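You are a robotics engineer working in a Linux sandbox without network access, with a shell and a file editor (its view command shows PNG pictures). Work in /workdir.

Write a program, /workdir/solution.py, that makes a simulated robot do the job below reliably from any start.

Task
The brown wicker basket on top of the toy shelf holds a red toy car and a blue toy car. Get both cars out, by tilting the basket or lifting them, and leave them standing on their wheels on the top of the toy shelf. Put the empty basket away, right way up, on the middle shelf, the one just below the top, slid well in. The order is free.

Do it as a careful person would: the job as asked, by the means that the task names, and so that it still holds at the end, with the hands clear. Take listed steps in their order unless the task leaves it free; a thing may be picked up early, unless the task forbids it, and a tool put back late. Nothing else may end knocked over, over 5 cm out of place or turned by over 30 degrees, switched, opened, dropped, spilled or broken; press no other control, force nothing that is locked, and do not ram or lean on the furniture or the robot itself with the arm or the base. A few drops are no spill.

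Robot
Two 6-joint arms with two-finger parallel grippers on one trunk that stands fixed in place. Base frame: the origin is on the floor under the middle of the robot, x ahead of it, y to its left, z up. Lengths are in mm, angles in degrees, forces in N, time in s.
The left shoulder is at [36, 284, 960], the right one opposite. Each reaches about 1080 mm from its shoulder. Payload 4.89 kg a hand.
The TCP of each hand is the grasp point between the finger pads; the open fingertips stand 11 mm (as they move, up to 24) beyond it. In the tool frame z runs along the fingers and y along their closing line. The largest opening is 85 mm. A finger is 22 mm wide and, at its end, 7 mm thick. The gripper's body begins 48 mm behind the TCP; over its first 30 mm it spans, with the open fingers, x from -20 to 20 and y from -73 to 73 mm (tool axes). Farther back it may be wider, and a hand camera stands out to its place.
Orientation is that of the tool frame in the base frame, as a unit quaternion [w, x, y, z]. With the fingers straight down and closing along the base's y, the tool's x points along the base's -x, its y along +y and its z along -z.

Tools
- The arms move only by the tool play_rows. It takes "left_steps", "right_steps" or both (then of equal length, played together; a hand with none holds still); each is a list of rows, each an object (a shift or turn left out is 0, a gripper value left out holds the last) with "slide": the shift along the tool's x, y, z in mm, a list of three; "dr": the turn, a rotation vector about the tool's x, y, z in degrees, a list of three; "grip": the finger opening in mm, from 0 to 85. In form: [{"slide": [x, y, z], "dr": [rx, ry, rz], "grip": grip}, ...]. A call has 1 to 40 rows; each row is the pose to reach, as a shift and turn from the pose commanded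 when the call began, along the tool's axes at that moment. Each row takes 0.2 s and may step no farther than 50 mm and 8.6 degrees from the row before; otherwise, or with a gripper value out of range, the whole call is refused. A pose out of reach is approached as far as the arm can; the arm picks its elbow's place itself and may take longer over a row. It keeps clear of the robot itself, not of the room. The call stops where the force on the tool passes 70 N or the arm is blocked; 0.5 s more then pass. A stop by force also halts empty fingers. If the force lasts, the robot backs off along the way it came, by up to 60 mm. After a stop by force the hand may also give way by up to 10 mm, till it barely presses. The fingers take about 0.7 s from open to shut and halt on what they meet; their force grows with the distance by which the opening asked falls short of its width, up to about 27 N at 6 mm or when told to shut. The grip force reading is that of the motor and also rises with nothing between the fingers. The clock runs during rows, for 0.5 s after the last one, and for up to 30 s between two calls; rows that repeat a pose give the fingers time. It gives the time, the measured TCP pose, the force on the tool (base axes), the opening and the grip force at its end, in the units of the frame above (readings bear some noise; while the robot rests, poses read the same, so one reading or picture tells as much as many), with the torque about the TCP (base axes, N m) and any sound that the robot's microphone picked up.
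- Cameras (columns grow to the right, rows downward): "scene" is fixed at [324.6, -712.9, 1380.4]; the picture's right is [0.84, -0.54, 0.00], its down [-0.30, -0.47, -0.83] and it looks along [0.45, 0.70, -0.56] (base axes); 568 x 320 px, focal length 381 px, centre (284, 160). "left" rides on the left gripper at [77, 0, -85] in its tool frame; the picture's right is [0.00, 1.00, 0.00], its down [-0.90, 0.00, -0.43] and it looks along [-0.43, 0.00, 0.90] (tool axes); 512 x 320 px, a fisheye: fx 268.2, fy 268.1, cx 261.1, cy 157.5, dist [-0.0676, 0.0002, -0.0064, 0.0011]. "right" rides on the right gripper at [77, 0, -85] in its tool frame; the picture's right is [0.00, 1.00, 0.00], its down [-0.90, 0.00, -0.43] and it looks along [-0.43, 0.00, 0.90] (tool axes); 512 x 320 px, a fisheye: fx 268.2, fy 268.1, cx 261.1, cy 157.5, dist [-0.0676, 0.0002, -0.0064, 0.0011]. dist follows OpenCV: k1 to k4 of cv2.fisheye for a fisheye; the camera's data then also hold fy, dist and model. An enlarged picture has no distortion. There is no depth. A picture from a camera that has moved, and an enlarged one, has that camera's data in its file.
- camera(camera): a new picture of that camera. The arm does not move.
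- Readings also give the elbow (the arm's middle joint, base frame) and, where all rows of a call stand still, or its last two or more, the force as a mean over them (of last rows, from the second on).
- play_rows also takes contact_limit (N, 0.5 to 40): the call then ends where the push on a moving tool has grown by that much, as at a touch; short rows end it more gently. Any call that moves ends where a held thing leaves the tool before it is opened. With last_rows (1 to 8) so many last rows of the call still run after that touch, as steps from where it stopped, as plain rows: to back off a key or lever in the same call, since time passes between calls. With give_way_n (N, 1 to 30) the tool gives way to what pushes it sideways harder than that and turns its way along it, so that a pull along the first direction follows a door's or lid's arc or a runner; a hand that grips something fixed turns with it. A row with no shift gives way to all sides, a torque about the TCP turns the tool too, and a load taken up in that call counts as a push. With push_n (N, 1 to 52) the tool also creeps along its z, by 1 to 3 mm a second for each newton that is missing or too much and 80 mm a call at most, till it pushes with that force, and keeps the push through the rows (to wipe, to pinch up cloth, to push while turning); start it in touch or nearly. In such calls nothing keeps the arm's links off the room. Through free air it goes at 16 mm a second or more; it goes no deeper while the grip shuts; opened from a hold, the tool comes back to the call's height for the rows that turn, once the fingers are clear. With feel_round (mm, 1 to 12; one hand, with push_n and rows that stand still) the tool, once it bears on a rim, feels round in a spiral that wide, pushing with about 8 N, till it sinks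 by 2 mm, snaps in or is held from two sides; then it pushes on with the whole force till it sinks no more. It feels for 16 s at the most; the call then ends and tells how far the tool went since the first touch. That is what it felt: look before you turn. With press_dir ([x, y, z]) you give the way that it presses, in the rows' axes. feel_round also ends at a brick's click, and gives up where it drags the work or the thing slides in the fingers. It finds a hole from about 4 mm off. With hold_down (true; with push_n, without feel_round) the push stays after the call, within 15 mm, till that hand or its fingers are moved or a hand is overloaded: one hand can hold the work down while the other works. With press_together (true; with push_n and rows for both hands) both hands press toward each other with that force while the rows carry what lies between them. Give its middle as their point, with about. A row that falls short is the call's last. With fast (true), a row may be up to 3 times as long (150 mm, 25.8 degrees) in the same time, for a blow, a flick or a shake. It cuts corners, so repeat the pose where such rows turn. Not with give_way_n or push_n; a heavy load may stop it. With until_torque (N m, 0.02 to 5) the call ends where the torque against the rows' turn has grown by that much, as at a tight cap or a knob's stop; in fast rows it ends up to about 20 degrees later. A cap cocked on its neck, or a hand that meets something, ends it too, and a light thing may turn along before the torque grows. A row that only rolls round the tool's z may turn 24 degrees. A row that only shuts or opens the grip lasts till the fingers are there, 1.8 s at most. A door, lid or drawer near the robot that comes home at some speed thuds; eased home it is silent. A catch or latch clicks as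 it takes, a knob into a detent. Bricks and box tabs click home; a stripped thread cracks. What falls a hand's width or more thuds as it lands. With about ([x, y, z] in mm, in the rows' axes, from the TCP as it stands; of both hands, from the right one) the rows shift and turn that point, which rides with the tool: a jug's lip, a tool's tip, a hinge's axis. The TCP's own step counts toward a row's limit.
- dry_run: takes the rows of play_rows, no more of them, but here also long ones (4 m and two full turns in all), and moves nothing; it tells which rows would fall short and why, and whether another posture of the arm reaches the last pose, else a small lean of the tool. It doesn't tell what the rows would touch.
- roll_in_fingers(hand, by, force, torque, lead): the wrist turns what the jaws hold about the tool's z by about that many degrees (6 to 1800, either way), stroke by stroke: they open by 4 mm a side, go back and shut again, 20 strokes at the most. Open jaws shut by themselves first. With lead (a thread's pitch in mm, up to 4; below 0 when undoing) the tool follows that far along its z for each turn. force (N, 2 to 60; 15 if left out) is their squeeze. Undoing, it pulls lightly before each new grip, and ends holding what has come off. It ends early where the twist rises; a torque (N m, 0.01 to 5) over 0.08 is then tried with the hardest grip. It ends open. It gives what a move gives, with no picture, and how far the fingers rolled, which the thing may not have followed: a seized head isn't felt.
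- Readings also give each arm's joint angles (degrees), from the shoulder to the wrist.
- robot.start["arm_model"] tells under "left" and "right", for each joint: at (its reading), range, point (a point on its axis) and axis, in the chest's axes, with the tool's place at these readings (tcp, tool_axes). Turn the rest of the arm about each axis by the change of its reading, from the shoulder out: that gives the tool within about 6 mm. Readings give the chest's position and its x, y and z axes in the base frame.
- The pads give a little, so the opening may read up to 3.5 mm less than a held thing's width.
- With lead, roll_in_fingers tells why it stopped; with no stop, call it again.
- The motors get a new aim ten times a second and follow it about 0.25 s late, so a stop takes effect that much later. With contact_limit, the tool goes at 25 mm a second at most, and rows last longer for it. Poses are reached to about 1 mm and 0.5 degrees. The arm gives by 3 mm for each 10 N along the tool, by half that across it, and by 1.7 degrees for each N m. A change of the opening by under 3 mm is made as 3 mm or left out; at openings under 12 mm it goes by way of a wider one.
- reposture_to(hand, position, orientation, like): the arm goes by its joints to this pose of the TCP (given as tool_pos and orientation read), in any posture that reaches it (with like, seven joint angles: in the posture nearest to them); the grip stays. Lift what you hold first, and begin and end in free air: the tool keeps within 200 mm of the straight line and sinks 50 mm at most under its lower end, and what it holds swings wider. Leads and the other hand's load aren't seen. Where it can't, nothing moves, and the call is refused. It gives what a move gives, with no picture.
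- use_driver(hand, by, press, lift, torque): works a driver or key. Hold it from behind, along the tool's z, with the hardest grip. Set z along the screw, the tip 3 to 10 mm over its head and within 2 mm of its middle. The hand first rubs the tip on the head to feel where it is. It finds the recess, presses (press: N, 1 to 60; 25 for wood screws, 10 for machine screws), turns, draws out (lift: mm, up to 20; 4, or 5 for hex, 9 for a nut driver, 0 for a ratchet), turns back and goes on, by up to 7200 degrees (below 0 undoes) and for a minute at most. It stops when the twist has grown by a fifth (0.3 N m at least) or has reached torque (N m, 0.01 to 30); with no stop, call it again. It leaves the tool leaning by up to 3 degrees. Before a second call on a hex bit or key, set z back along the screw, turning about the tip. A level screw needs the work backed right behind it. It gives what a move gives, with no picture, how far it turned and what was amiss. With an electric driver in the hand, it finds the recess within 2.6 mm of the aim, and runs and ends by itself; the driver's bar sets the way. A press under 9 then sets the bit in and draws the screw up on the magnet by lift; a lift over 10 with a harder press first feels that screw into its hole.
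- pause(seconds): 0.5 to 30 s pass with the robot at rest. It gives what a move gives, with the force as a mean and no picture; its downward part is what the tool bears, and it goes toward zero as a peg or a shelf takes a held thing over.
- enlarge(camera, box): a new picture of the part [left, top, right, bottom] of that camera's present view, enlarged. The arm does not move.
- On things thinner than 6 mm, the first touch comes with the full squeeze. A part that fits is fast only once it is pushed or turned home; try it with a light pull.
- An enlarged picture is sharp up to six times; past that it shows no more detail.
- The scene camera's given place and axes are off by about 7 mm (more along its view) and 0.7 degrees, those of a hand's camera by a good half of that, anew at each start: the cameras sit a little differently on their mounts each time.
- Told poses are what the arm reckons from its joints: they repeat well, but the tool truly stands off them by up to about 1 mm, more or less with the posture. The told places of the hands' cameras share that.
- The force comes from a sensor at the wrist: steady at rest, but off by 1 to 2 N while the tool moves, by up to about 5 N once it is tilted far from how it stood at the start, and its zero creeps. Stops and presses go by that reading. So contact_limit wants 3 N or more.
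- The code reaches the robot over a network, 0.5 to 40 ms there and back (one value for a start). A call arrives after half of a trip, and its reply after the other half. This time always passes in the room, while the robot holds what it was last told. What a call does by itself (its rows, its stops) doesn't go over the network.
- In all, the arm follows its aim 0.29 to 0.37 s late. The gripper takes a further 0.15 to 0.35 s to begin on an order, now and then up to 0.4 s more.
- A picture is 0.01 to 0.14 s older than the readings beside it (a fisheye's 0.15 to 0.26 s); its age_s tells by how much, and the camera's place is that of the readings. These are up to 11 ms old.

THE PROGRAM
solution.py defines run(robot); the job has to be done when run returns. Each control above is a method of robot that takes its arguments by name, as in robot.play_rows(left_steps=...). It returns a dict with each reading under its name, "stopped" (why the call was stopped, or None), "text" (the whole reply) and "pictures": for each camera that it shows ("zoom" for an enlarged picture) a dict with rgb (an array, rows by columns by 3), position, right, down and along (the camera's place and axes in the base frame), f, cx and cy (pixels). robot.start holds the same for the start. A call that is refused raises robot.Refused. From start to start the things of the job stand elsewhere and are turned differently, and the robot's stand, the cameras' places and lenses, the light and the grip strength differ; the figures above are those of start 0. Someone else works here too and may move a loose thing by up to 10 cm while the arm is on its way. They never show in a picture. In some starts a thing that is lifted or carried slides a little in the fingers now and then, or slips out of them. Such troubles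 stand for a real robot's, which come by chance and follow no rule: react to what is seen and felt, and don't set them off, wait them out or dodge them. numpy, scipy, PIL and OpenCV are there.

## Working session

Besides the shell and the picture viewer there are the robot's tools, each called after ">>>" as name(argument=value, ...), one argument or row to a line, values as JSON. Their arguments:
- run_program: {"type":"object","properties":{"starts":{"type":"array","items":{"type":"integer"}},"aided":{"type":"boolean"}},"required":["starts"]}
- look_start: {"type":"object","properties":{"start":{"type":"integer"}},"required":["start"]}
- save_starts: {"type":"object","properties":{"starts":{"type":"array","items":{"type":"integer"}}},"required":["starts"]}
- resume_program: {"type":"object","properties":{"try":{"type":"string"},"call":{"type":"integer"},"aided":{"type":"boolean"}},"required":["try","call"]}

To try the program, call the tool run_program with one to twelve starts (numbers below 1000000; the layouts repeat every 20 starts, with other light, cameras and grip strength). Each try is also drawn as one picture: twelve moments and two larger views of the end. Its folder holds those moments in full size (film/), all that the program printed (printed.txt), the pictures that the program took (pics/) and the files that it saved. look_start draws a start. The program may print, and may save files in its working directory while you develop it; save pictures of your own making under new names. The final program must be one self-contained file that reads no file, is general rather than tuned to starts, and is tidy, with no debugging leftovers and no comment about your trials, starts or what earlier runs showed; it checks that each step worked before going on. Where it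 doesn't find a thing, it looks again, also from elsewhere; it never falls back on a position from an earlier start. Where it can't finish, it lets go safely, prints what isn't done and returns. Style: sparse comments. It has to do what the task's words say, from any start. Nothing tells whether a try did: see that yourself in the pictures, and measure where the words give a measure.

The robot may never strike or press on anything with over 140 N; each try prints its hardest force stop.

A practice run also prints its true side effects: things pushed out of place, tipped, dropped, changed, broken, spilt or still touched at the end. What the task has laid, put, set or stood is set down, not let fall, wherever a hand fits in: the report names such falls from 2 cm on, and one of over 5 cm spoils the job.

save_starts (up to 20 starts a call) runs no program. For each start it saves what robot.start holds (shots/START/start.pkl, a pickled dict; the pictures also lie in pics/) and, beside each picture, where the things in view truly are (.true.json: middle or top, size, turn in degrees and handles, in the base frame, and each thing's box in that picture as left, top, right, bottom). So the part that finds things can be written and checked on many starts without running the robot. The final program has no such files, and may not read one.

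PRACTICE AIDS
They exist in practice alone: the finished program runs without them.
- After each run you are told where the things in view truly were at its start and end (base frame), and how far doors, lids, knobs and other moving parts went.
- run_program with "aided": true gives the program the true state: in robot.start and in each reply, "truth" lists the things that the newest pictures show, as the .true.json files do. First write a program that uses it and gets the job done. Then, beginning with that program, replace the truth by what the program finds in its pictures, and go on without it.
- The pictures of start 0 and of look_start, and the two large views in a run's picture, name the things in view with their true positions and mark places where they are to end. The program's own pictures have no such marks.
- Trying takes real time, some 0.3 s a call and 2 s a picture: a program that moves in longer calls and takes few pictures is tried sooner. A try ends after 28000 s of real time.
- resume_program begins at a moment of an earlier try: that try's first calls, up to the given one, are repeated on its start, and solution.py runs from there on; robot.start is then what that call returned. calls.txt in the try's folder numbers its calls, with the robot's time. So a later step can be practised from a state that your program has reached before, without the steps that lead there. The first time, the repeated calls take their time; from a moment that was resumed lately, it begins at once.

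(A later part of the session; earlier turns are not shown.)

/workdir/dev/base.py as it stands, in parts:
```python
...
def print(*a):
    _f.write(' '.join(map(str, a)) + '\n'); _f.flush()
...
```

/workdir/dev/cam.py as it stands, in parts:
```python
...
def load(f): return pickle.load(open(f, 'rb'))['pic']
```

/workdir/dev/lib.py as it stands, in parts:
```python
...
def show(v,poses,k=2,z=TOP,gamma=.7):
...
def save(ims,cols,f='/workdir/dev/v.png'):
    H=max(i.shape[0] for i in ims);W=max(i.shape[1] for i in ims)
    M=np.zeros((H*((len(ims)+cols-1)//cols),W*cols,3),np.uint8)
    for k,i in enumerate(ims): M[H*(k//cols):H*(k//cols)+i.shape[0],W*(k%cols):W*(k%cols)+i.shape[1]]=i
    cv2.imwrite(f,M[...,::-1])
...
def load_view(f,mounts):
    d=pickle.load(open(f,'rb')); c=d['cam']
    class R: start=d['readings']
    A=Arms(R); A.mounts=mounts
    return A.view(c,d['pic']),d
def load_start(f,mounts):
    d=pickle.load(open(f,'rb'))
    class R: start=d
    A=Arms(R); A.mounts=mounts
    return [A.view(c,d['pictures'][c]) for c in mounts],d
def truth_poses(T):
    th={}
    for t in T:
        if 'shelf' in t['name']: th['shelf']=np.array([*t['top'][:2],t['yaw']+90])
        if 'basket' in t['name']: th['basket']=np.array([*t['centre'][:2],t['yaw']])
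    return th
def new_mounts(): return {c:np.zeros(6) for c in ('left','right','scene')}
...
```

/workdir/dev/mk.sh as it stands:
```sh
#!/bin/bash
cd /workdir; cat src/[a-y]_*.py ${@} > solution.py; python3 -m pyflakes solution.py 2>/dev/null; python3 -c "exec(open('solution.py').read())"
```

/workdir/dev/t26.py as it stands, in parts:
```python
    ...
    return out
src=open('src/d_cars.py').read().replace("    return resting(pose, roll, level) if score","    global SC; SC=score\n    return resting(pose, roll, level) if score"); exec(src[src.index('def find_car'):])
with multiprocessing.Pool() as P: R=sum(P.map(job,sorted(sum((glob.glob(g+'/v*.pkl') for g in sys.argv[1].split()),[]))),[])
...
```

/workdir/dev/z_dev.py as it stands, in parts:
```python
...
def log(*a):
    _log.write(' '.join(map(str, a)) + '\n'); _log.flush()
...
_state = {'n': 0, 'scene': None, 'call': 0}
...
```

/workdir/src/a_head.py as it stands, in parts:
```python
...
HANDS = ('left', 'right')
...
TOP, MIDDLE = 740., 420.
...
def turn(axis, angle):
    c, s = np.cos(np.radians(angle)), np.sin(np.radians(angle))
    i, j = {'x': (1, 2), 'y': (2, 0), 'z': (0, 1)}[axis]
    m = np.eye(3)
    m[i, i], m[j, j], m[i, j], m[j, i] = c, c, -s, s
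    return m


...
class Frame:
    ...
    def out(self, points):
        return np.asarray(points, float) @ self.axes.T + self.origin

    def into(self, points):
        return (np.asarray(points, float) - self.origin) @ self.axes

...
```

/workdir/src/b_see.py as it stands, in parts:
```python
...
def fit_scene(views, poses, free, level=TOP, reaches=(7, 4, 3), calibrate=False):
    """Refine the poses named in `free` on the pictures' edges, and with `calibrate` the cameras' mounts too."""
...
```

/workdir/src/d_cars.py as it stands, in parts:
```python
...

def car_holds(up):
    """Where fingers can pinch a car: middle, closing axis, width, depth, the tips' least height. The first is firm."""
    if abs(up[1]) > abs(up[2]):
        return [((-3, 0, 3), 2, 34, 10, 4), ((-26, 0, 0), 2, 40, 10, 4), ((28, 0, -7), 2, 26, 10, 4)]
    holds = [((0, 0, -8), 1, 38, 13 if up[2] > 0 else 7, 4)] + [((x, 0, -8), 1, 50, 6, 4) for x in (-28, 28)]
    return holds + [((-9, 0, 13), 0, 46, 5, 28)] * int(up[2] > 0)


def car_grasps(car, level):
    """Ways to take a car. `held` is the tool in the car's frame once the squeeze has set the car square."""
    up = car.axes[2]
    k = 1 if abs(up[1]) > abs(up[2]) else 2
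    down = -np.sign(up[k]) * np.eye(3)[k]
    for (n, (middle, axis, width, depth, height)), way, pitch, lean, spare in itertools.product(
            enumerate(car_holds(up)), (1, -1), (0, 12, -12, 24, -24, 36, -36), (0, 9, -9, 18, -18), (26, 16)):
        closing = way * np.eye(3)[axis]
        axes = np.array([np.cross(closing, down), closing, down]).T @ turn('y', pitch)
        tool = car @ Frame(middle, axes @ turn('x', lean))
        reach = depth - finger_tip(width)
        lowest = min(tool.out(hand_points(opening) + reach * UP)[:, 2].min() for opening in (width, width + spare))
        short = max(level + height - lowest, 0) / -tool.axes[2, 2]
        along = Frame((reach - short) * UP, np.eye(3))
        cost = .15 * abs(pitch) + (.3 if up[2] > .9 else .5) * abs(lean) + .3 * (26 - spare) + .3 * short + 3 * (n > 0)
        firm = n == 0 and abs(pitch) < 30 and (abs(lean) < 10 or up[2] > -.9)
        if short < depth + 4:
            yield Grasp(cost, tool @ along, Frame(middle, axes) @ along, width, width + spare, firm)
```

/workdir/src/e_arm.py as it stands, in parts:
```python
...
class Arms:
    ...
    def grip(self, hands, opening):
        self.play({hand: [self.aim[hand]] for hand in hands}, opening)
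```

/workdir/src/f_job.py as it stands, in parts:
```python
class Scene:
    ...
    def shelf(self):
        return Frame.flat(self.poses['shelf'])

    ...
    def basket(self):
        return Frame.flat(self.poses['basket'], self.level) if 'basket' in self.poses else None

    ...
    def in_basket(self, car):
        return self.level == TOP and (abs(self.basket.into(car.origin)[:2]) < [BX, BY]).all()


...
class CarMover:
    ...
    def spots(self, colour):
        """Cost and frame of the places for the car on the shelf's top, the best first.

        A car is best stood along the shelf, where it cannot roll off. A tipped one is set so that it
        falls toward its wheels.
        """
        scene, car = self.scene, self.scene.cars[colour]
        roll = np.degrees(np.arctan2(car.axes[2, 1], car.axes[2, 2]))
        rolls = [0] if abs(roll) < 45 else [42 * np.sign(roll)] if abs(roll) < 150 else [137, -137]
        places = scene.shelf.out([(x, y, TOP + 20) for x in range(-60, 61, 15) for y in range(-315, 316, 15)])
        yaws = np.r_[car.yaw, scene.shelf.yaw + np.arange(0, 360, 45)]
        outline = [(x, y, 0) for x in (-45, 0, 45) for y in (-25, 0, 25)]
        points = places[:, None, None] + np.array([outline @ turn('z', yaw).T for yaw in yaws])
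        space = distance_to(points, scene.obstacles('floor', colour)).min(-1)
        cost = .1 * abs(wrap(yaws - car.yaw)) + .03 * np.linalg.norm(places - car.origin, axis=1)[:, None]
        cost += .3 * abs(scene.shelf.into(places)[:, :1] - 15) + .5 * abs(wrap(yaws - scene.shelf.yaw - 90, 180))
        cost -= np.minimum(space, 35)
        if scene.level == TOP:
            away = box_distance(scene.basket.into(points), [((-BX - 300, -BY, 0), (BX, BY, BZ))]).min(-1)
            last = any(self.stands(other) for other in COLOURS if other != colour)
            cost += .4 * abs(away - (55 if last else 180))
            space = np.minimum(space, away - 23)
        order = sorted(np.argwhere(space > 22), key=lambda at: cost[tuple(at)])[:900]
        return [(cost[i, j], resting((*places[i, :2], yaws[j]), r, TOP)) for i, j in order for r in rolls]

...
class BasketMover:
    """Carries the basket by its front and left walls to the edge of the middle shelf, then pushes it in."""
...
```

```bash
cd /workdir; cat > dev/puts.py <<'EOF'
import glob,re,sys
for r in sorted(sum((glob.glob(f'runs/{a}_*/log.txt') for a in sys.argv[1:]),[])):
    L=open(r).read().split('\n'); out=[]
    for i,l in enumerate(L):
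        if l.strip().startswith('put '):
            roll=abs(int(re.search(r'roll (-?\d+)',l)[1])); p=L[i-1]
            m=re.search(r' o ([\d.]+) (\d+)',p)
            if not m: out.append('?'); continue
            kind={0:'U',42:'S',137:'R'}.get(roll,'?')
            out.append(kind+('i' if 'injected' in p else '-' if int(m[2])<10 else '+'))
    print(r[5:-8].replace('start',''),*out,end=' || ')
EOF
python3 dev/puts.py 016 017 018 019 022
```

```text
016_0 U+ U+ || 016_1 U+ U- || 016_2 U+ U+ || 016_24 U+ U- S+ U+ || 016_25 U+ U+ || 016_27 U+ U- U+ || 016_4 U+ U+ || 016_5 U- S+ U+ U+ || 016_6 U+ U+ || 016_7 U- U+ U+ || 017_1 U+ || 018_1 U+ R+ || 019_0 U+ U+ Ui || 019_1 Ui Ui U+ R+ S+ U+ || 019_10 Ui Ui U+ U+ || 019_11 Ui R+ S- S+ U+ Ui R+ R+ R- R+ S+ U+ || 019_12 Ui U+ Ui U+ || 019_13 Ui U+ R- Si U+ || 019_14 Ui Ui U+ || 019_15 Ui U+ Ui U+ || 019_16 U+ Ui U+ || 019_2 Ui Ui U+ U+ || 019_3 Ui || 019_9 Ui Ui U- U+ U- U- U+ || 022_40 U+ U+ || 022_42 U+ U+ || 022_43 U+ U- S+ U+ || 022_44 U+ U+ || 022_45 U+ U+ || 022_46 U+ U+ || 022_47 U+ U+ || 022_48 U+ U+ || 022_49 U+ U- R- R- R+ S- U+ || 022_50 U+ U+ || 022_51 U+ U+ || 022_52 U+ U+ || 
```

```bash
cd /workdir; python3 - <<'EOF'
s=open('src/d_cars.py').read()
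a=s.index("def car_holds"); b=s.index("def car_grasps")
s=s[:a]+'''def car_holds(up, level):
    """Where fingers can pinch a car: middle, closing axis, width, depth, the tips' least height. The first is firm.

    A car that lies on its roof on the shelf's top is taken shallowly, so that it can be set down tilted.
    """
    if abs(up[1]) > abs(up[2]):
        return [((-3, 0, 3), 2, 34, 10, 4), ((-26, 0, 0), 2, 40, 10, 4), ((28, 0, -7), 2, 26, 10, 4)]
    depth = 13 if up[2] > 0 else 7 if level == TOP else 20
    holds = [((0, 0, -8), 1, 38, depth, 4), ((-28, 0, -8), 1, 50, 6, 4), ((28, 0, -8), 1, 50, 6, 4)]
    return holds + [((-9, 0, 13), 0, 46, 5, 28)] if up[2] > 0 else holds


'''+s[b:]
s=s.replace("enumerate(car_holds(up))","enumerate(car_holds(up, level))")
open('src/d_cars.py','w').write(s)
s=open('src/f_job.py').read()
s=s.replace('''        rolls = [0] if abs(roll) < 45 else [42 * np.sign(roll)] if abs(roll) < 150 else [137, -137]
''','''        if abs(roll) < 150:
            rolls = [0 if abs(roll) < 45 else 42 * np.sign(roll)]
        else:
            rolls = [180] if scene.in_basket(car) else [137, -137]
''')
open('src/f_job.py','w').write(s)
s=open('dev/z_dev.py').read()
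s+='''
_inj = open('/workdir/dev/inject.txt').read() if os.path.exists('/workdir/dev/inject.txt') else ''
if 'basket_off' in _inj:
    _plan = BasketMover.plan
    def _plan2(s):
        if not _state.get('off'):
            _state['off'] = 1; rng = np.random.default_rng(int(s.arms.robot.start['pictures']['left']['rgb'].sum()))
            a = rng.uniform(0, 360); d = rng.uniform(15, 100) * turn('z', a)[:2, 0]
            loc = s.scene.shelf.into(np.r_[s.scene.poses['basket'][:2] + d, 0]); loc = np.clip(loc, [-110, -230, 0], [15, -60, 0])
            new = s.scene.shelf.out(loc)[:2]; log('      INJECT basket off by', (new - s.scene.poses['basket'][:2]) @ s.scene.shelf.axes[:2, :2])
            s.scene.poses['basket'] = np.r_[new, s.scene.poses['basket'][2]]
        return _plan(s)
    BasketMover.plan = _plan2
if 'one_hand' in _inj:
    _move = BasketMover.move
    def _move2(s, holds, goals, *a, **k):
        _state['moves'] = _state.get('moves', 0) + 1; rng = np.random.default_rng(int(s.arms.robot.start['pictures']['left']['rgb'].sum()))
        if _state['moves'] == rng.integers(2, 6):
            h = HANDS[rng.integers(2)]; log('      INJECT open', h); s.arms.grip([h], 30)
        return _move(s, holds, goals, *a, **k)
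    BasketMover.move = _move2
'''
open('dev/z_dev.py','w').write(s)
EOF
echo basket_off > dev/inject.txt; touch dev/drop.txt; dev/mk.sh dev/z_dev.py; python3 dev/t27.py 40
```

```text
Counter({(0, 'P'): 19, (1, 'P'): 17, (1, 'DP'): 2, (1, 'SP'): 1, (0, 'SP'): 1}) 6.5
DP 18 1 -115 (array([-40. ,  93.4]), -43) 1.5
DP 17 1 180 (array([71.1, 77.8]), 94) 2.0
```

>>> run_program(
  starts=[0,3,14,53,54,55,56,57,58,59],
  aided=true,
)

```text
start 0: the program ran to its end; ended at 185 s after 115 calls; force stops 0; side effects: none; picture: runs/023_start0/film.png
truly, at the start (base frame, mm): toy car middle [812.0, -8.0, 766.0], turned -45.0 degrees; toy shelf top shelf top [831.0, 53.0, 740.0], turned -45.0 degrees; toy car middle [897.0, -93.0, 766.0], turned -45.0 degrees; apple basket middle [854.0, -51.0, 785.0], turned 45.0 degrees; toy shelf second shelf top [831.0, 53.0, 420.0], turned -45.0 degrees; letter block middle [619.0, 305.0, 760.0], turned -22.0 degrees
truly, at the end (base frame, mm): toy car middle [672.0, 211.0, 760.0], turned 44.0 degrees; toy shelf top shelf top [831.0, 53.0, 740.0], turned -45.0 degrees; toy car middle [897.0, -93.0, 766.0], turned -45.0 degrees; apple basket middle [854.0, -51.0, 785.0], turned 45.0 degrees; toy shelf second shelf top [831.0, 53.0, 420.0], turned -45.0 degrees; letter block middle [619.0, 305.0, 760.0], turned -22.0 degrees
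Trouble: no free way for the right hand.
Not done: the blue car is not stood on the top, the basket is not put away.

start 3: the program ran to its end; ended at 276 s after 157 calls; force stops 0; side effects: none; picture: runs/023_start3/film.png
truly, at the start (base frame, mm): toy car middle [720.0, -166.0, 766.0], turned -90.0 degrees; toy shelf top shelf top [725.0, -100.0, 740.0], turned -90.0 degrees; toy car middle [720.0, -286.0, 766.0], turned -90.0 degrees; apple basket middle [720.0, -226.0, 785.0], turned 0.0 degrees; letter block middle [806.0, 192.0, 760.0], turned -67.0 degrees; family room light switch middle [867.0, 230.0, 1173.0], turned to 25.0 degrees (shut -25.0, open 25.0)
truly, at the end (base frame, mm): toy car middle [711.0, 138.0, 760.0], turned 0.0 degrees; toy shelf top shelf top [725.0, -100.0, 740.0], turned -90.0 degrees; toy car middle [740.0, 17.0, 760.0], turned 0.0 degrees; apple basket middle [746.0, -212.0, 465.0], turned 0.0 degrees; family room light switch middle [867.0, 230.0, 1173.0], turned to 25.0 degrees (shut -25.0, open 25.0); letter block middle [806.0, 192.0, 760.0], turned -67.0 degrees
truly, parts that move: family room light switch turns from -25 (shut) to 25 (open) degrees: 25 at the start, 25 to 25 on the way, 25 at the end
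Done: both cars stand on the top, the basket is on the middle shelf.

start 14: the program ran to its end; ended at 622 s after 322 calls; force stops 0; side effects: none; picture: runs/023_start14/film.png
truly, at the start (base frame, mm): toy car middle [720.0, -178.0, 766.0], turned -90.0 degrees; toy shelf top shelf top [725.0, -100.0, 740.0], turned -90.0 degrees; toy car middle [720.0, -298.0, 766.0], turned -90.0 degrees; apple basket middle [720.0, -238.0, 785.0], turned 0.0 degrees; family room light switch middle [867.0, 230.0, 1173.0], turned to 25.0 degrees (shut -25.0, open 25.0); letter block middle [806.0, 180.0, 760.0], turned -67.0 degrees
truly, at the end (base frame, mm): toy car middle [786.0, 82.0, 760.0], turned 180.0 degrees; toy shelf top shelf top [725.0, -100.0, 740.0], turned -90.0 degrees; toy car middle [740.0, -58.0, 760.0], turned 0.0 degrees; apple basket middle [746.0, -134.0, 465.0], turned 0.0 degrees; toy shelf second shelf top [725.0, -100.0, 420.0], turned -90.0 degrees; family room light switch middle [867.0, 230.0, 1173.0], turned to 25.0 degrees (shut -25.0, open 25.0); letter block middle [806.0, 180.0, 760.0], turned -67.0 degrees
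truly, parts that move: family room light switch turns from -25 (shut) to 25 (open) degrees: 25 at the start, 25 to 25 on the way, 25 at the end
Trouble: the cars could not be taken and set down.
Done: both cars stand on the top, the basket is on the middle shelf.

start 53: the program ran to its end; ended at 333 s after 196 calls; force stops 0; side effects: none; picture: runs/023_start53/film.png
truly, at the start (base frame, mm): toy car middle [720.0, -199.0, 766.0], turned -90.0 degrees; toy shelf top shelf top [725.0, -50.0, 740.0], turned -90.0 degrees; toy car middle [720.0, -319.0, 766.0], turned -90.0 degrees; apple basket middle [720.0, -259.0, 785.0], turned 0.0 degrees; toy shelf second shelf top [725.0, -50.0, 420.0], turned -90.0 degrees; letter block middle [806.0, 158.0, 760.0], turned -67.0 degrees
truly, at the end (base frame, mm): toy car middle [720.0, 107.0, 760.0], turned -7.0 degrees; toy shelf top shelf top [725.0, -50.0, 740.0], turned -90.0 degrees; toy car middle [741.0, -19.0, 760.0], turned -180.0 degrees; apple basket middle [746.0, -161.0, 465.0], turned 0.0 degrees; toy shelf second shelf top [725.0, -50.0, 420.0], turned -90.0 degrees; letter block middle [806.0, 158.0, 760.0], turned -67.0 degrees
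Done: both cars stand on the top, the basket is on the middle shelf.

start 54: the program ran to its end; ended at 275 s after 166 calls; force stops 0; side effects: toy car was dropped, not set down; toy car was let fall 10 cm into its place; picture: runs/023_start54/film.png
truly, at the start (base frame, mm): toy car middle [720.0, -178.0, 766.0], turned -90.0 degrees; toy shelf top shelf top [725.0, -100.0, 740.0], turned -90.0 degrees; toy car middle [720.0, -298.0, 766.0], turned -90.0 degrees; apple basket middle [720.0, -238.0, 785.0], turned 0.0 degrees; toy shelf second shelf top [725.0, -100.0, 420.0], turned -90.0 degrees; letter block middle [806.0, 180.0, 760.0], turned -67.0 degrees
truly, at the end (base frame, mm): toy car middle [710.0, 125.0, 760.0], turned 180.0 degrees; toy shelf top shelf top [725.0, -100.0, 740.0], turned -90.0 degrees; toy car middle [740.0, 2.0, 760.0], turned 0.0 degrees; apple basket middle [746.0, -210.0, 465.0], turned 0.0 degrees; toy shelf second shelf top [725.0, -100.0, 420.0], turned -90.0 degrees; letter block middle [806.0, 180.0, 760.0], turned -67.0 degrees
Done: both cars stand on the top, the basket is on the middle shelf.

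start 55: the program ran to its end; ended at 372 s after 213 calls; force stops 0; side effects: toy car was dropped, not set down; toy car was let fall 11 cm into its place; picture: runs/023_start55/film.png
truly, at the start (base frame, mm): toy car middle [720.0, -201.0, 766.0], turned -90.0 degrees; toy shelf top shelf top [725.0, -50.0, 740.0], turned -90.0 degrees; toy car middle [720.0, -321.0, 766.0], turned -90.0 degrees; apple basket middle [720.0, -261.0, 785.0], turned 0.0 degrees; family room light switch middle [867.0, 280.0, 1173.0], turned to 25.0 degrees (shut -25.0, open 25.0); letter block middle [806.0, 157.0, 760.0], turned -67.0 degrees
truly, at the end (base frame, mm): toy car middle [740.0, -17.0, 760.0], turned 180.0 degrees; toy shelf top shelf top [725.0, -50.0, 740.0], turned -90.0 degrees; toy car middle [710.0, 106.0, 760.0], turned 0.0 degrees; apple basket middle [746.0, -160.0, 465.0], turned 0.0 degrees; letter block middle [806.0, 157.0, 760.0], turned -67.0 degrees; family room light switch middle [867.0, 280.0, 1173.0], turned to 25.0 degrees (shut -25.0, open 25.0)
truly, parts that move: family room light switch turns from -25 (shut) to 25 (open) degrees: 25 at the start, 25 to 25 on the way, 25 at the end
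Done: both cars stand on the top, the basket is on the middle shelf.

start 56: the program ran to its end; ended at 251 s after 148 calls; force stops 0; side effects: none; picture: runs/023_start56/film.png
truly, at the start (base frame, mm): toy car middle [814.0, -6.0, 766.0], turned -45.0 degrees; toy shelf top shelf top [831.0, 53.0, 740.0], turned -45.0 degrees; toy car middle [899.0, -91.0, 766.0], turned -45.0 degrees; apple basket middle [856.0, -49.0, 785.0], turned 45.0 degrees; toy shelf second shelf top [831.0, 53.0, 420.0], turned -45.0 degrees; letter block middle [622.0, 308.0, 760.0], turned -22.0 degrees
truly, at the end (base frame, mm): toy car middle [683.0, 111.0, 760.0], turned 47.0 degrees; toy shelf top shelf top [831.0, 53.0, 740.0], turned -45.0 degrees; toy car middle [680.0, 220.0, 760.0], turned -135.0 degrees; apple basket middle [925.0, -12.0, 465.0], turned 45.0 degrees; toy shelf second shelf top [831.0, 53.0, 420.0], turned -45.0 degrees; letter block middle [622.0, 308.0, 760.0], turned -22.0 degrees
truly, parts that move: family room light switch turns from -25 (shut) to 25 (open) degrees: 25 at the start, 25 to 25 on the way, 25 at the end
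Done: both cars stand on the top, the basket is on the middle shelf.

start 57: the program ran to its end; ended at 788 s after 441 calls; force stops 0; side effects: toy car tipped; toy car tipped; toy car was dropped, not set down; toy car was dropped, not set down; toy car was let fall 7 cm into its place; toy car was let fall 10 cm into its place; picture: runs/023_start57/film.png
truly, at the start (base frame, mm): toy car middle [720.0, -205.0, 766.0], turned -90.0 degrees; toy shelf top shelf top [725.0, -50.0, 740.0], turned -90.0 degrees; toy car middle [720.0, -325.0, 766.0], turned -90.0 degrees; apple basket middle [720.0, -265.0, 785.0], turned 0.0 degrees; toy shelf second shelf top [725.0, -50.0, 420.0], turned -90.0 degrees; letter block middle [806.0, 153.0, 760.0], turned -67.0 degrees
truly, at the end (base frame, mm): toy car middle [742.0, -60.0, 763.0], turned 136.0 degrees; toy shelf top shelf top [725.0, -50.0, 740.0], turned -90.0 degrees; toy car middle [685.0, -13.0, 763.0], turned 162.0 degrees; apple basket middle [746.0, -80.0, 465.0], turned 0.0 degrees; toy shelf second shelf top [725.0, -50.0, 420.0], turned -90.0 degrees; letter block middle [806.0, 153.0, 760.0], turned -67.0 degrees
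Trouble: the cars could not be taken and set down.
Trouble: the cars could not be taken and set down.
Not done: the red car is not stood on the top, the blue car is not stood on the top.

start 58: the program ran to its end; ended at 315 s after 193 calls; force stops 0; side effects: toy car was dropped, not set down; toy car was let fall 7 cm into its place; picture: runs/023_start58/film.png
truly, at the start (base frame, mm): toy car middle [814.0, -6.0, 766.0], turned -45.0 degrees; toy shelf top shelf top [831.0, 53.0, 740.0], turned -45.0 degrees; toy car middle [899.0, -91.0, 766.0], turned -45.0 degrees; apple basket middle [856.0, -48.0, 785.0], turned 45.0 degrees; toy shelf second shelf top [831.0, 53.0, 420.0], turned -45.0 degrees; letter block middle [621.0, 308.0, 760.0], turned -22.0 degrees
truly, at the end (base frame, mm): toy car middle [670.0, 233.0, 760.0], turned -135.0 degrees; toy shelf top shelf top [831.0, 53.0, 740.0], turned -45.0 degrees; toy car middle [680.0, 116.0, 760.0], turned -131.0 degrees; apple basket middle [924.0, -11.0, 465.0], turned 45.0 degrees; toy shelf second shelf top [831.0, 53.0, 420.0], turned -45.0 degrees; letter block middle [618.0, 333.0, 760.0], turned -27.0 degrees
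truly, parts that move: family room light switch turns from -25 (shut) to 25 (open) degrees: 25 at the start, 25 to 25 on the way, 25 at the end
Done: both cars stand on the top, the basket is on the middle shelf.

start 59: the program ran to its end; ended at 861 s after 474 calls; force stops 0; side effects: toy car tipped; toy car was dropped, not set down; toy car was let fall 8 cm into its place; picture: runs/023_start59/film.png
truly, at the start (base frame, mm): toy car middle [720.0, -205.0, 766.0], turned -90.0 degrees; toy shelf top shelf top [725.0, -50.0, 740.0], turned -90.0 degrees; toy car middle [720.0, -325.0, 766.0], turned -90.0 degrees; apple basket middle [720.0, -265.0, 785.0], turned 0.0 degrees; toy shelf second shelf top [725.0, -50.0, 420.0], turned -90.0 degrees; letter block middle [806.0, 153.0, 760.0], turned -67.0 degrees
truly, at the end (base frame, mm): toy car middle [723.0, 117.0, 760.0], turned 0.0 degrees; toy shelf top shelf top [725.0, -50.0, 740.0], turned -90.0 degrees; toy car middle [742.0, -42.0, 763.0], turned 1.0 degrees; apple basket middle [746.0, -155.0, 465.0], turned 0.0 degrees; toy shelf second shelf top [725.0, -50.0, 420.0], turned -90.0 degrees; letter block middle [806.0, 153.0, 760.0], turned -67.0 degrees
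Trouble: the cars could not be taken and set down.
Trouble: the cars could not be taken and set down.
Not done: the blue car is not stood on the top.
```

```bash
cd /workdir; python3 dev/puts.py 023; echo; cat > dev/ev.py <<'EOF'
# events of one run
import sys,re
L=open(f'runs/{sys.argv[1]}/log.txt').read().split('\n'); a,b=(int(x) for x in (sys.argv[2:4] or (0,9999))); n=0; truth=''; last=''; seen=[]; prev=''
for l in L:
    w=l.split()
    if not w: continue
    if w[0].isdigit(): n=int(w[0])
    if ' cam ' in l: truth=re.sub(' +',' ',re.sub(r'(; )?basket[^;]*','',l.split('#')[1])).replace('car ','').replace('[ ','['); continue
    if not a<=n<=b: continue
    if w[0] in('plan','slide','drag','put','INJECT'):
        t=truth if truth!=last else ''; last=truth
        extra=re.sub(' +',' ',prev.split(' F ')[-1])[:42] if w[0]=='put' else ''
        print(n,re.sub(r' +',' ',re.sub(r'\([\d.]+s\)|firm True|cost ','',l)),extra,'#'+t if t else '')
    prev=l
EOF
python3 dev/ev.py 023_start59 0 250; tail -22 runs/023_start0/log.txt | cut -c1-140
```

```text
023_0 Ui R- R+ S- S+ U+ || 023_14 Ui Ui ?+ R+ U+ S+ U+ || 023_3 Ui Ui U+ S+ U+ || 023_53 Ui U+ S- ?i U+ || 023_54 Ui Ui S+ U+ U+ || 023_55 Ui S+ U+ Ui U- S- S+ U+ || 023_56 Ui Ui U+ U+ || 023_57 Ui Ui || 023_58 Ui S+ U+ U+ Ui S+ U+ || 023_59 Ui R- Ui S+ U+ R+ R+ || 
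7  plan blue right 1.5 o 64 [ -4 -276 772] [-0. 0. 0.]   # [-18 -160 766] 180 t0; [-19 -280 766] 180 t0
17  put False [-30 150 760] 90 roll 0  [0 1 0] o 50.2 0 held thing injected 
24  plan blue right 0.0 o 64 [ 56 51 783] [-11. 0. 0.]   # [-18 -160 766] 180 t0; [39 43 760] -12 t180
33  put False [-15 150 763] 90 roll 137  [0 0 0] o 30.0 0 stopped in row 4 (right h 
40  plan blue right 0.0 o 64 [ 69 56 783] [-8. 0. 0.]   # [-18 -160 766] 180 t0; [53 46 760] -8 t180
49  plan red right 1.5 o 64 [ -7 -156 772] [2. 0. 0.]   
59  put False [-15 165 760] 90 roll 0  [0 0 0] o 50.5 0 held thing injected 
66  plan red right 0.0 o 60 [ 11 -206 784] [17. 0. 0.]   # [-2 -213 771] -164 t90; [53 46 760] -8 t180
77  put False [-15 165 772] -90 roll -42  [ 0 -1 -1] o 34.3 26 stopped in row 5 (rig 
86  plan red right 1.5 o 64 [-22 183 766] [-85. 0. 0.]   # [-36 175 760] -84 t0; [53 46 760] -8 t180
97  plan red right 1.5 o 64 [-22 182 766] [95. 0. 0.]   
108  plan red right 6.3 o 64 [-21 173 769] [-84. 0. 24.]   
122  plan red right 6.3 o 64 [-19 175 769] [ 97. 0. -24.]   # [-34 176 760] -83 t0; [53 46 760] -8 t180
133  plan red right 1.5 o 64 [-20 183 766] [-83. 0. 0.]   
146  plan red right 1.5 o 64 [-20 180 766] [97. 0. 0.]   
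160  plan red left 6.3 o 64 [-21 190 769] [-84. 0. -24.]   
176  plan red right 11.9 o 64 [-26 184 775] [-81. 18. -13.]   # [-33 175 760] -84 t0; [53 46 760] -8 t180
187  put True [-15 165 760] -90 roll 0  [0 0 0] o 38.0 25 stopped in row 5 (right  # [-31 175 760] -85 t0; [53 46 760] -8 t180
194  plan blue right 0.0 o 64 [ 68 52 783] [-8. -0. -0.]   # [-14 162 760] -90 t0; [53 46 760] -8 t180
205  put False [ 15 30 763] -90 roll -137  [ 0 -1 -2] o 50.5 28 stopped in row 5 (rig # [-14 162 760] -90 t0; [53 47 760] -7 t180
212  plan blue right 0.0 o 64 [ 55 54 783] [-85. 0. 0.]   # [-14 162 760] -90 t0; [40 48 760] -85 t180
221  plan blue right 0.0 o 64 [ 54 56 783] [95. 0. 0.]   
230  plan blue right 0.0 o 64 [ 53 55 783] [-86. 0. 0.]   
242  plan blue right 0.0 o 64 [ 53 53 783] [95. 0. 0.]   # [-14 162 760] -90 t0; [40 48 760] -87 t180
100 play r t168 [ -2 234 788] F [0 0 0] o 64.0 0 
101 cam right # car [ -4 233 760] -107 t0; car [ -57 -150  766] 180 t0; basket [-58 -90 785] -0 t0
      find_car red [ -2 232 760] -107 roll 0 (0.3s)
102 play r t170 [ -2 234 766] F [0 0 0] o 64.0 0 
103 cam right # car [ -4 233 760] -107 t0; car [ -57 -150  766] 180 t0; basket [-58 -90 785] -0 t0
      find_car red [ -1 233 760] -107 roll 0 (0.3s)
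104 play r t172 [ -2 234 766] F [-1  1  0] o 38.0 26 
105 play r t173 [ -2 234 798] F [ 0  1 -1] o 38.0 26 
106 play r t175 [  0 227 797] F [ 0  0 -1] o 38.0 26 
107 play r t177 [  0 227 766] F [0 1 1] o 38.0 26 stopped in row 5 (right hand): the force on the tool changed by as much as 
      put True [  0 225 760] -90 roll 0 (16.1s)
108 play r t178 [  0 227 766] F [0 1 0] o 54.0 0 
109 play r t180 [ -1 227 889] F [ 0  1 -1] o 54.0 0 
110 cam right # car [  0 224 760] -91 t0; car [ -57 -150  766] 180 t0; basket [-58 -90 785] -0 t0
      find_car red [  1 222 760] -92 roll 0 (0.2s)
111 play r t183 [-106  -91 1018] F [0 1 0] o 84.7 0 
112 cam right # car [  0 224 760] -91 t0; car [ -57 -150  766] 180 t0; basket [-58 -90 785] -0 t0
      best_fit basket [-56 -90   0] -0 roll 0 0.72 (0.2s)
      find_car red [  4 228 760] -94 roll 0 (0.1s)
      find_car blue [ -59 -150  766] 180 roll 0 (0.1s)
      plan blue right cost 6.3 o 64 firm True [ -67 -150  775] [180.   0.  24.] (0.2s)
END car [  0 224 760] -91 t0; car [ -57 -150  766] 180 t0; basket [-58 -90 785] -0 t0
```

```bash
cd /workdir; head -24 runs/023_start59/log.txt | cut -c1-150; head -24 runs/023_start57/log.txt | cut -c1-150; python3 - <<'EOF'
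exec(open('dev/lib.py').read())
for r in sorted(glob.glob('runs/02[23]_*')):
    d=pickle.load(open(r+'/v007.pkl','rb')) if glob.glob(r+'/v007.pkl') else None
    if d: 
        T=truth_poses(pickle.load(open(r+'/start.pkl','rb'))['truth']+d['truth']); print(r[5:],d['poses']['shelf']-T.get('shelf',np.nan),d['poses']['basket']-T['basket'],np.round(d['mounts']['right'],2),np.round(d['mounts']['left'],2))
EOF
```

```text
      best_fit shelf [721.2 -41.9   0.2] 0.61 (1.0s)
  1 play l t4 [ -20  210 1024] F [ 0 -1 -1] o 85.1 0 
  2 cam left # car [  -2 -163  766] 180 t0; car [  -2 -283  766] 180 t0; basket [  -2 -223  785] -0 t0
  3 play r t7 [ -40 -165 1023] F [0 0 1] o 85.1 0 
  4 cam right # car [  -2 -163  766] 180 t0; car [  -2 -283  766] 180 t0; basket [  -2 -223  785] -0 t0
      best_fit shelf [737.7 -45.6   0.2] 0.50 (2.0s)
      best_fit basket [  -4 -213    0] -0 roll 0 0.64 (0.7s)
  5 play l t12 [-396  377 1080] F [0 0 0] o 85.1 0 
  6 play r t14 [ -23 -213 1024] F [0 0 0] o 85.1 0 
  7 cam right # car [ -18 -160  766] 180 t0; car [ -19 -280  766] 180 t0; basket [ -19 -220  785] -0 t0
      best_fit basket [  -2 -218    0] 0 roll 0 0.68 (0.3s)
      find_car red [  -4 -156  766] -179 roll 0 (0.3s)
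      find_car blue [  -4 -276  766] 180 roll 0 (0.4s)
      plan blue right cost 1.5 o 64 firm True [  -4 -276  772] [-0.  0.  0.] (2.5s)
  8 play r t18 [  -4 -276  890] F [0 0 0] o 64.4 0 
  9 play r t21 [  -4 -276  822] F [0 0 1] o 64.0 0 
 10 cam right # car [ -18 -160  766] 180 t0; car [ -19 -280  766] 180 t0; basket [ -19 -220  785] -0 t0
      find_car blue [  -7 -274  766] -179 roll 0 (0.2s)
 11 play r t23 [  -7 -274  794] F [0 0 0] o 64.0 0 
 12 cam right # car [ -18 -160  766] 180 t0; car [ -19 -280  766] 180 t0; basket [ -19 -220  785] -0 t0
      find_car blue [  -6 -274  766] 180 roll 0 (0.3s)
 13 play r t25 [  -7 -274  772] F [0 0 0] o 64.0 0 
 14 cam right # car [ -18 -160  766] 180 t0; car [ -19 -280  766] 180 t0; basket [ -19 -220  785] -0 t0
      find_car blue [  -5 -274  766] 180 roll 0 (0.3s)
      best_fit shelf [721.  -50.7  -0.4] 0.65 (1.4s)
  1 play l t4 [ -19  210 1024] F [-1  0  1] o 85.1 0 
  2 cam left # car [   0 -154  766] -180 t0; car [   1 -274  766] -180 t0; basket [   0 -214  785] 0 t0
  3 play r t7 [ -39 -164 1024] F [1 0 0] o 85.1 0 
  4 cam right # car [   0 -154  766] -180 t0; car [   1 -274  766] -180 t0; basket [   0 -214  785] 0 t0
      best_fit shelf [722.4 -51.6  -0.1] 0.63 (2.0s)
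      best_fit basket [   1 -215    0] -1 roll 0 0.74 (0.7s)
  5 play l t12 [-387  379 1080] F [1 0 0] o 85.1 0 
  6 play r t13 [ -21 -215 1024] F [0 0 0] o 85.1 0 
  7 cam right # car [  -5 -154  766] -180 t0; car [  -4 -274  766] -180 t0; basket [  -4 -214  785] 0 t0
      best_fit basket [  -3 -217    0] -0 roll 0 0.76 (0.3s)
      find_car red [  -4 -155  766] -178 roll 0 (0.3s)
      find_car blue [  -3 -277  766] -179 roll 0 (0.2s)
      plan blue right cost 1.5 o 64 firm True [  -3 -277  772] [1. 0. 0.] (2.2s)
  8 play r t17 [  -3 -277  890] F [0 0 0] o 64.3 0 
  9 play r t21 [  -3 -277  822] F [0 0 0] o 64.3 0 
 10 cam right # car [  -5 -154  766] -180 t0; car [  -4 -274  766] -180 t0; basket [  -4 -214  785] 0 t0
      find_car blue [  -3 -275  766] -180 roll 0 (0.2s)
 11 play r t23 [  -3 -274  794] F [0 0 0] o 64.3 0 
 12 cam right # car [  -5 -154  766] -180 t0; car [  -4 -274  766] -180 t0; basket [  -4 -214  785] 0 t0
      find_car blue [  -3 -276  766] 179 roll 0 (0.3s)
 13 play r t25 [  -2 -276  772] F [0 0 1] o 64.3 0 
 14 cam right # car [  -5 -154  766] -180 t0; car [  -4 -274  766] -180 t0; basket [  -4 -214  785] 0 t0
      find_car blue [  -2 -275  766] -180 roll 0 (0.3s)
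022_start40 [-0.1  1.4  0.2] [3.5 2.6 0.3] [-1.6  2.  -6.5 -0.2 -0.  -0.1] [-4.2  1.2 -0.7 -0.1  0.5 -0.1]
022_start42 [ 1.5 -0.  -0.2] [ 3.8  0.5 -0.1] [ 0.1  0.4 13.6 -0.5 -0.3  0.2] [-0.8 -3.6  4.9 -0.2  0.1  0.8]
022_start43 [-0.8 -1.2 -0. ] [ 0.9 -1.8 -0.2] [ 6.9 -3.3  7.4 -0.3 -0.2 -0.1] [-0.1  5.9 -3.8 -0.1  0.1 -0.2]
022_start44 [ 0.4 -0.7 -0.2] [ 1.8 -1.5 -0.2] [-4.7 -4.   0.1 -0.5  0.4 -0.1] [-1.1 -1.7  3.1 -0.6 -0.5  0.3]
022_start45 [-1.   1.3 -0. ] [1.3 0.3 0. ] [ 1.8 -1.5  0.3 -0.5 -0.3 -0.2] [-0.6  5.1  3.9 -0.5  0.6 -0.2]
022_start46 [-0.7 -0.2  0.1] [ 2.2 -1.3 -0.1] [-0.7 -1.5 -1.9 -0.  -0.1 -0.3] [-0.7 -0.4 -0.7 -0.3 -0.3  0.2]
022_start47 [-0.9 -0.8  0. ] [ 2.7 -1.9  0.2] [ 2.9 -0.8  0.9 -0.2 -0.1  0.1] [-0.6  0.6 -8.9 -0.3 -0.1  0.3]
022_start48 [ 1.5 -1.  -0. ] [ 3.5 -1.6 -0.2] [ 2.7  2.5 -8.9 -0.8  0.2  0. ] [ 1.6 -1.9  6.9 -0.3  0.5 -0.2]
022_start49 [ 0.1  0.4 -0.1] [ 2.4 -0.2 -0.3] [-1.5  2.9  5.6 -0.2 -0.1 -0.1] [ 3.9 -2.8 -2.2 -0.   0.3  0.1]
022_start50 [0.8 0.8 0. ] [ 2.1  0.4 -0.1] [-0.2 -0.4  2.4 -0.4  0.2 -0.7] [-1.  -1.3  8.3 -0.1  0.3  0.2]
022_start51 [0.4 1.4 0.4] [ 4.  3. -0.] [ 2.  -2.8  7.5 -0.1 -0.   0.1] [ 1.6 -2.2 -3.1 -0.3  0.3  0.2]
022_start52 [-0.2  0.8  0.3] [ 3.8 -0.   0.4] [ 0.5 -2.1 -0.4 -0.5  0.1 -0.1] [ 0.9 -0.1 -0.1  0.2  0.1 -0.2]
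023_start0 [ 0.1 -0.   0.1] [ 2.8  0.7 -0. ] [ 3.4 -4.4 -1.5 -0.1 -0.1  0.2] [-5.2  0.7  2.3  0.   0.5 -0.4]
023_start14 [ 0.6 -2.2  0.1] [ 3.  -1.9 -0. ] [ 2.5  2.5 -2.4 -0.2 -0.1 -0.4] [-0.3  2.  -2.1 -0.  -0.2  0.2]
023_start3 [-0.1 -0.6 -0.2] [ 2.8 -1.3 -0.3] [-3.6 -2.5  7.4  0.2 -0.2 -0.2] [ 3.3  1.8 -0.4 -0.  -0.2  0.2]
023_start53 [ 0.6 -1.6 -0.1] [ 2.5 -2.6 -0.1] [ 3.6  3.6  3.2 -0.2  0.  -0.2] [ 1.1 -4.  -8.  -0.2 -0.6  0.1]
023_start54 [ 0.1 -0.3 -0.2] [ 1.9 -1.5 -0.5] [-5.  -2.1  0.9 -0.4 -0.6 -0.1] [-0.3  1.2  4.2 -0.5 -0.1 -0.1]
023_start55 [0.3 0.3 0. ] [2.4 0.2 0. ] [ 0.5  1.6  1.4 -0.9 -0.1  0.2] [-2.4  3.9 -5.6 -0.5  0.   0.1]
023_start56 [-1.2 -1.2  0.6] [3.2 1.5 0.5] [-3.  -0.1 -1.7 -0.3 -0.1  0.1] [ 1.4  0.4  5.5 -0.3  0.2  0.3]
023_start57 [ 0.2 -1.  -0.2] [ 2.  -1.1 -0.4] [ 1.2  2.3  2.2 -0.1 -0.3  0. ] [ 2.2  1.1  3.  -0.6  0.3 -0.2]
023_start58 [-0.9 -0.8  0.2] [2.8 0.2 0.2] [-1.   0.4 -8.2  0.4  0.2  0.5] [-5.1  0.   3.1  0.3  0.3 -0.2]
023_start59 [12.7  4.7  0.3] [15.5  6.3  0.2] [-0.5  9.9  4.4 -0.3 -0.1 -0.1] [ 0.9  0.5 -8.1 -0.2  0.2  0.8]
```

```bash
cd /workdir; cat > dev/t29.py <<'EOF'
exec(open('dev/lib.py').read())
r='runs/023_start59'; m=new_mounts(); V,d=load_start(r+'/start.pkl',m)
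fit_scene(V[:2],{},[],reaches=(16,12,8,4),calibrate=True); print(m)
ims=[show(V[1],{},2)[300:,200:850]]
close=[load_view(r+f'/v00{k}.pkl',m)[0] for k in (2,4)]
fit_scene(V[:2]+close,{},[],reaches=(16,12,8,4),calibrate=True); print(m)
ims.append(show(close[1],{},2)[300:,200:850])
d=pickle.load(open(r+'/v007.pkl','rb')); m.update(d['mounts'])
ims+=[cv2.resize(show(V[1],d['poses'],2),(768,480)),cv2.resize(show(close[1],d['poses'],2),(768,480))]
save(ims,2)
EOF
python3 dev/t29.py
```

```text
{'left': array([ 0.8, -0.3, -5.6, -0. ,  0. , -0. ]), 'right': array([ 1.3,  0.4,  1.8,  0. ,  0. , -0. ]), 'scene': array([0., 0., 0., 0., 0., 0.])}
{'left': array([ 0.6, -0.2, -6.1, -0. ,  0.1,  0.1]), 'right': array([-0.5, 10.8,  2.3, -0.2,  0. ,  0.1]), 'scene': array([0., 0., 0., 0., 0., 0.])}
```

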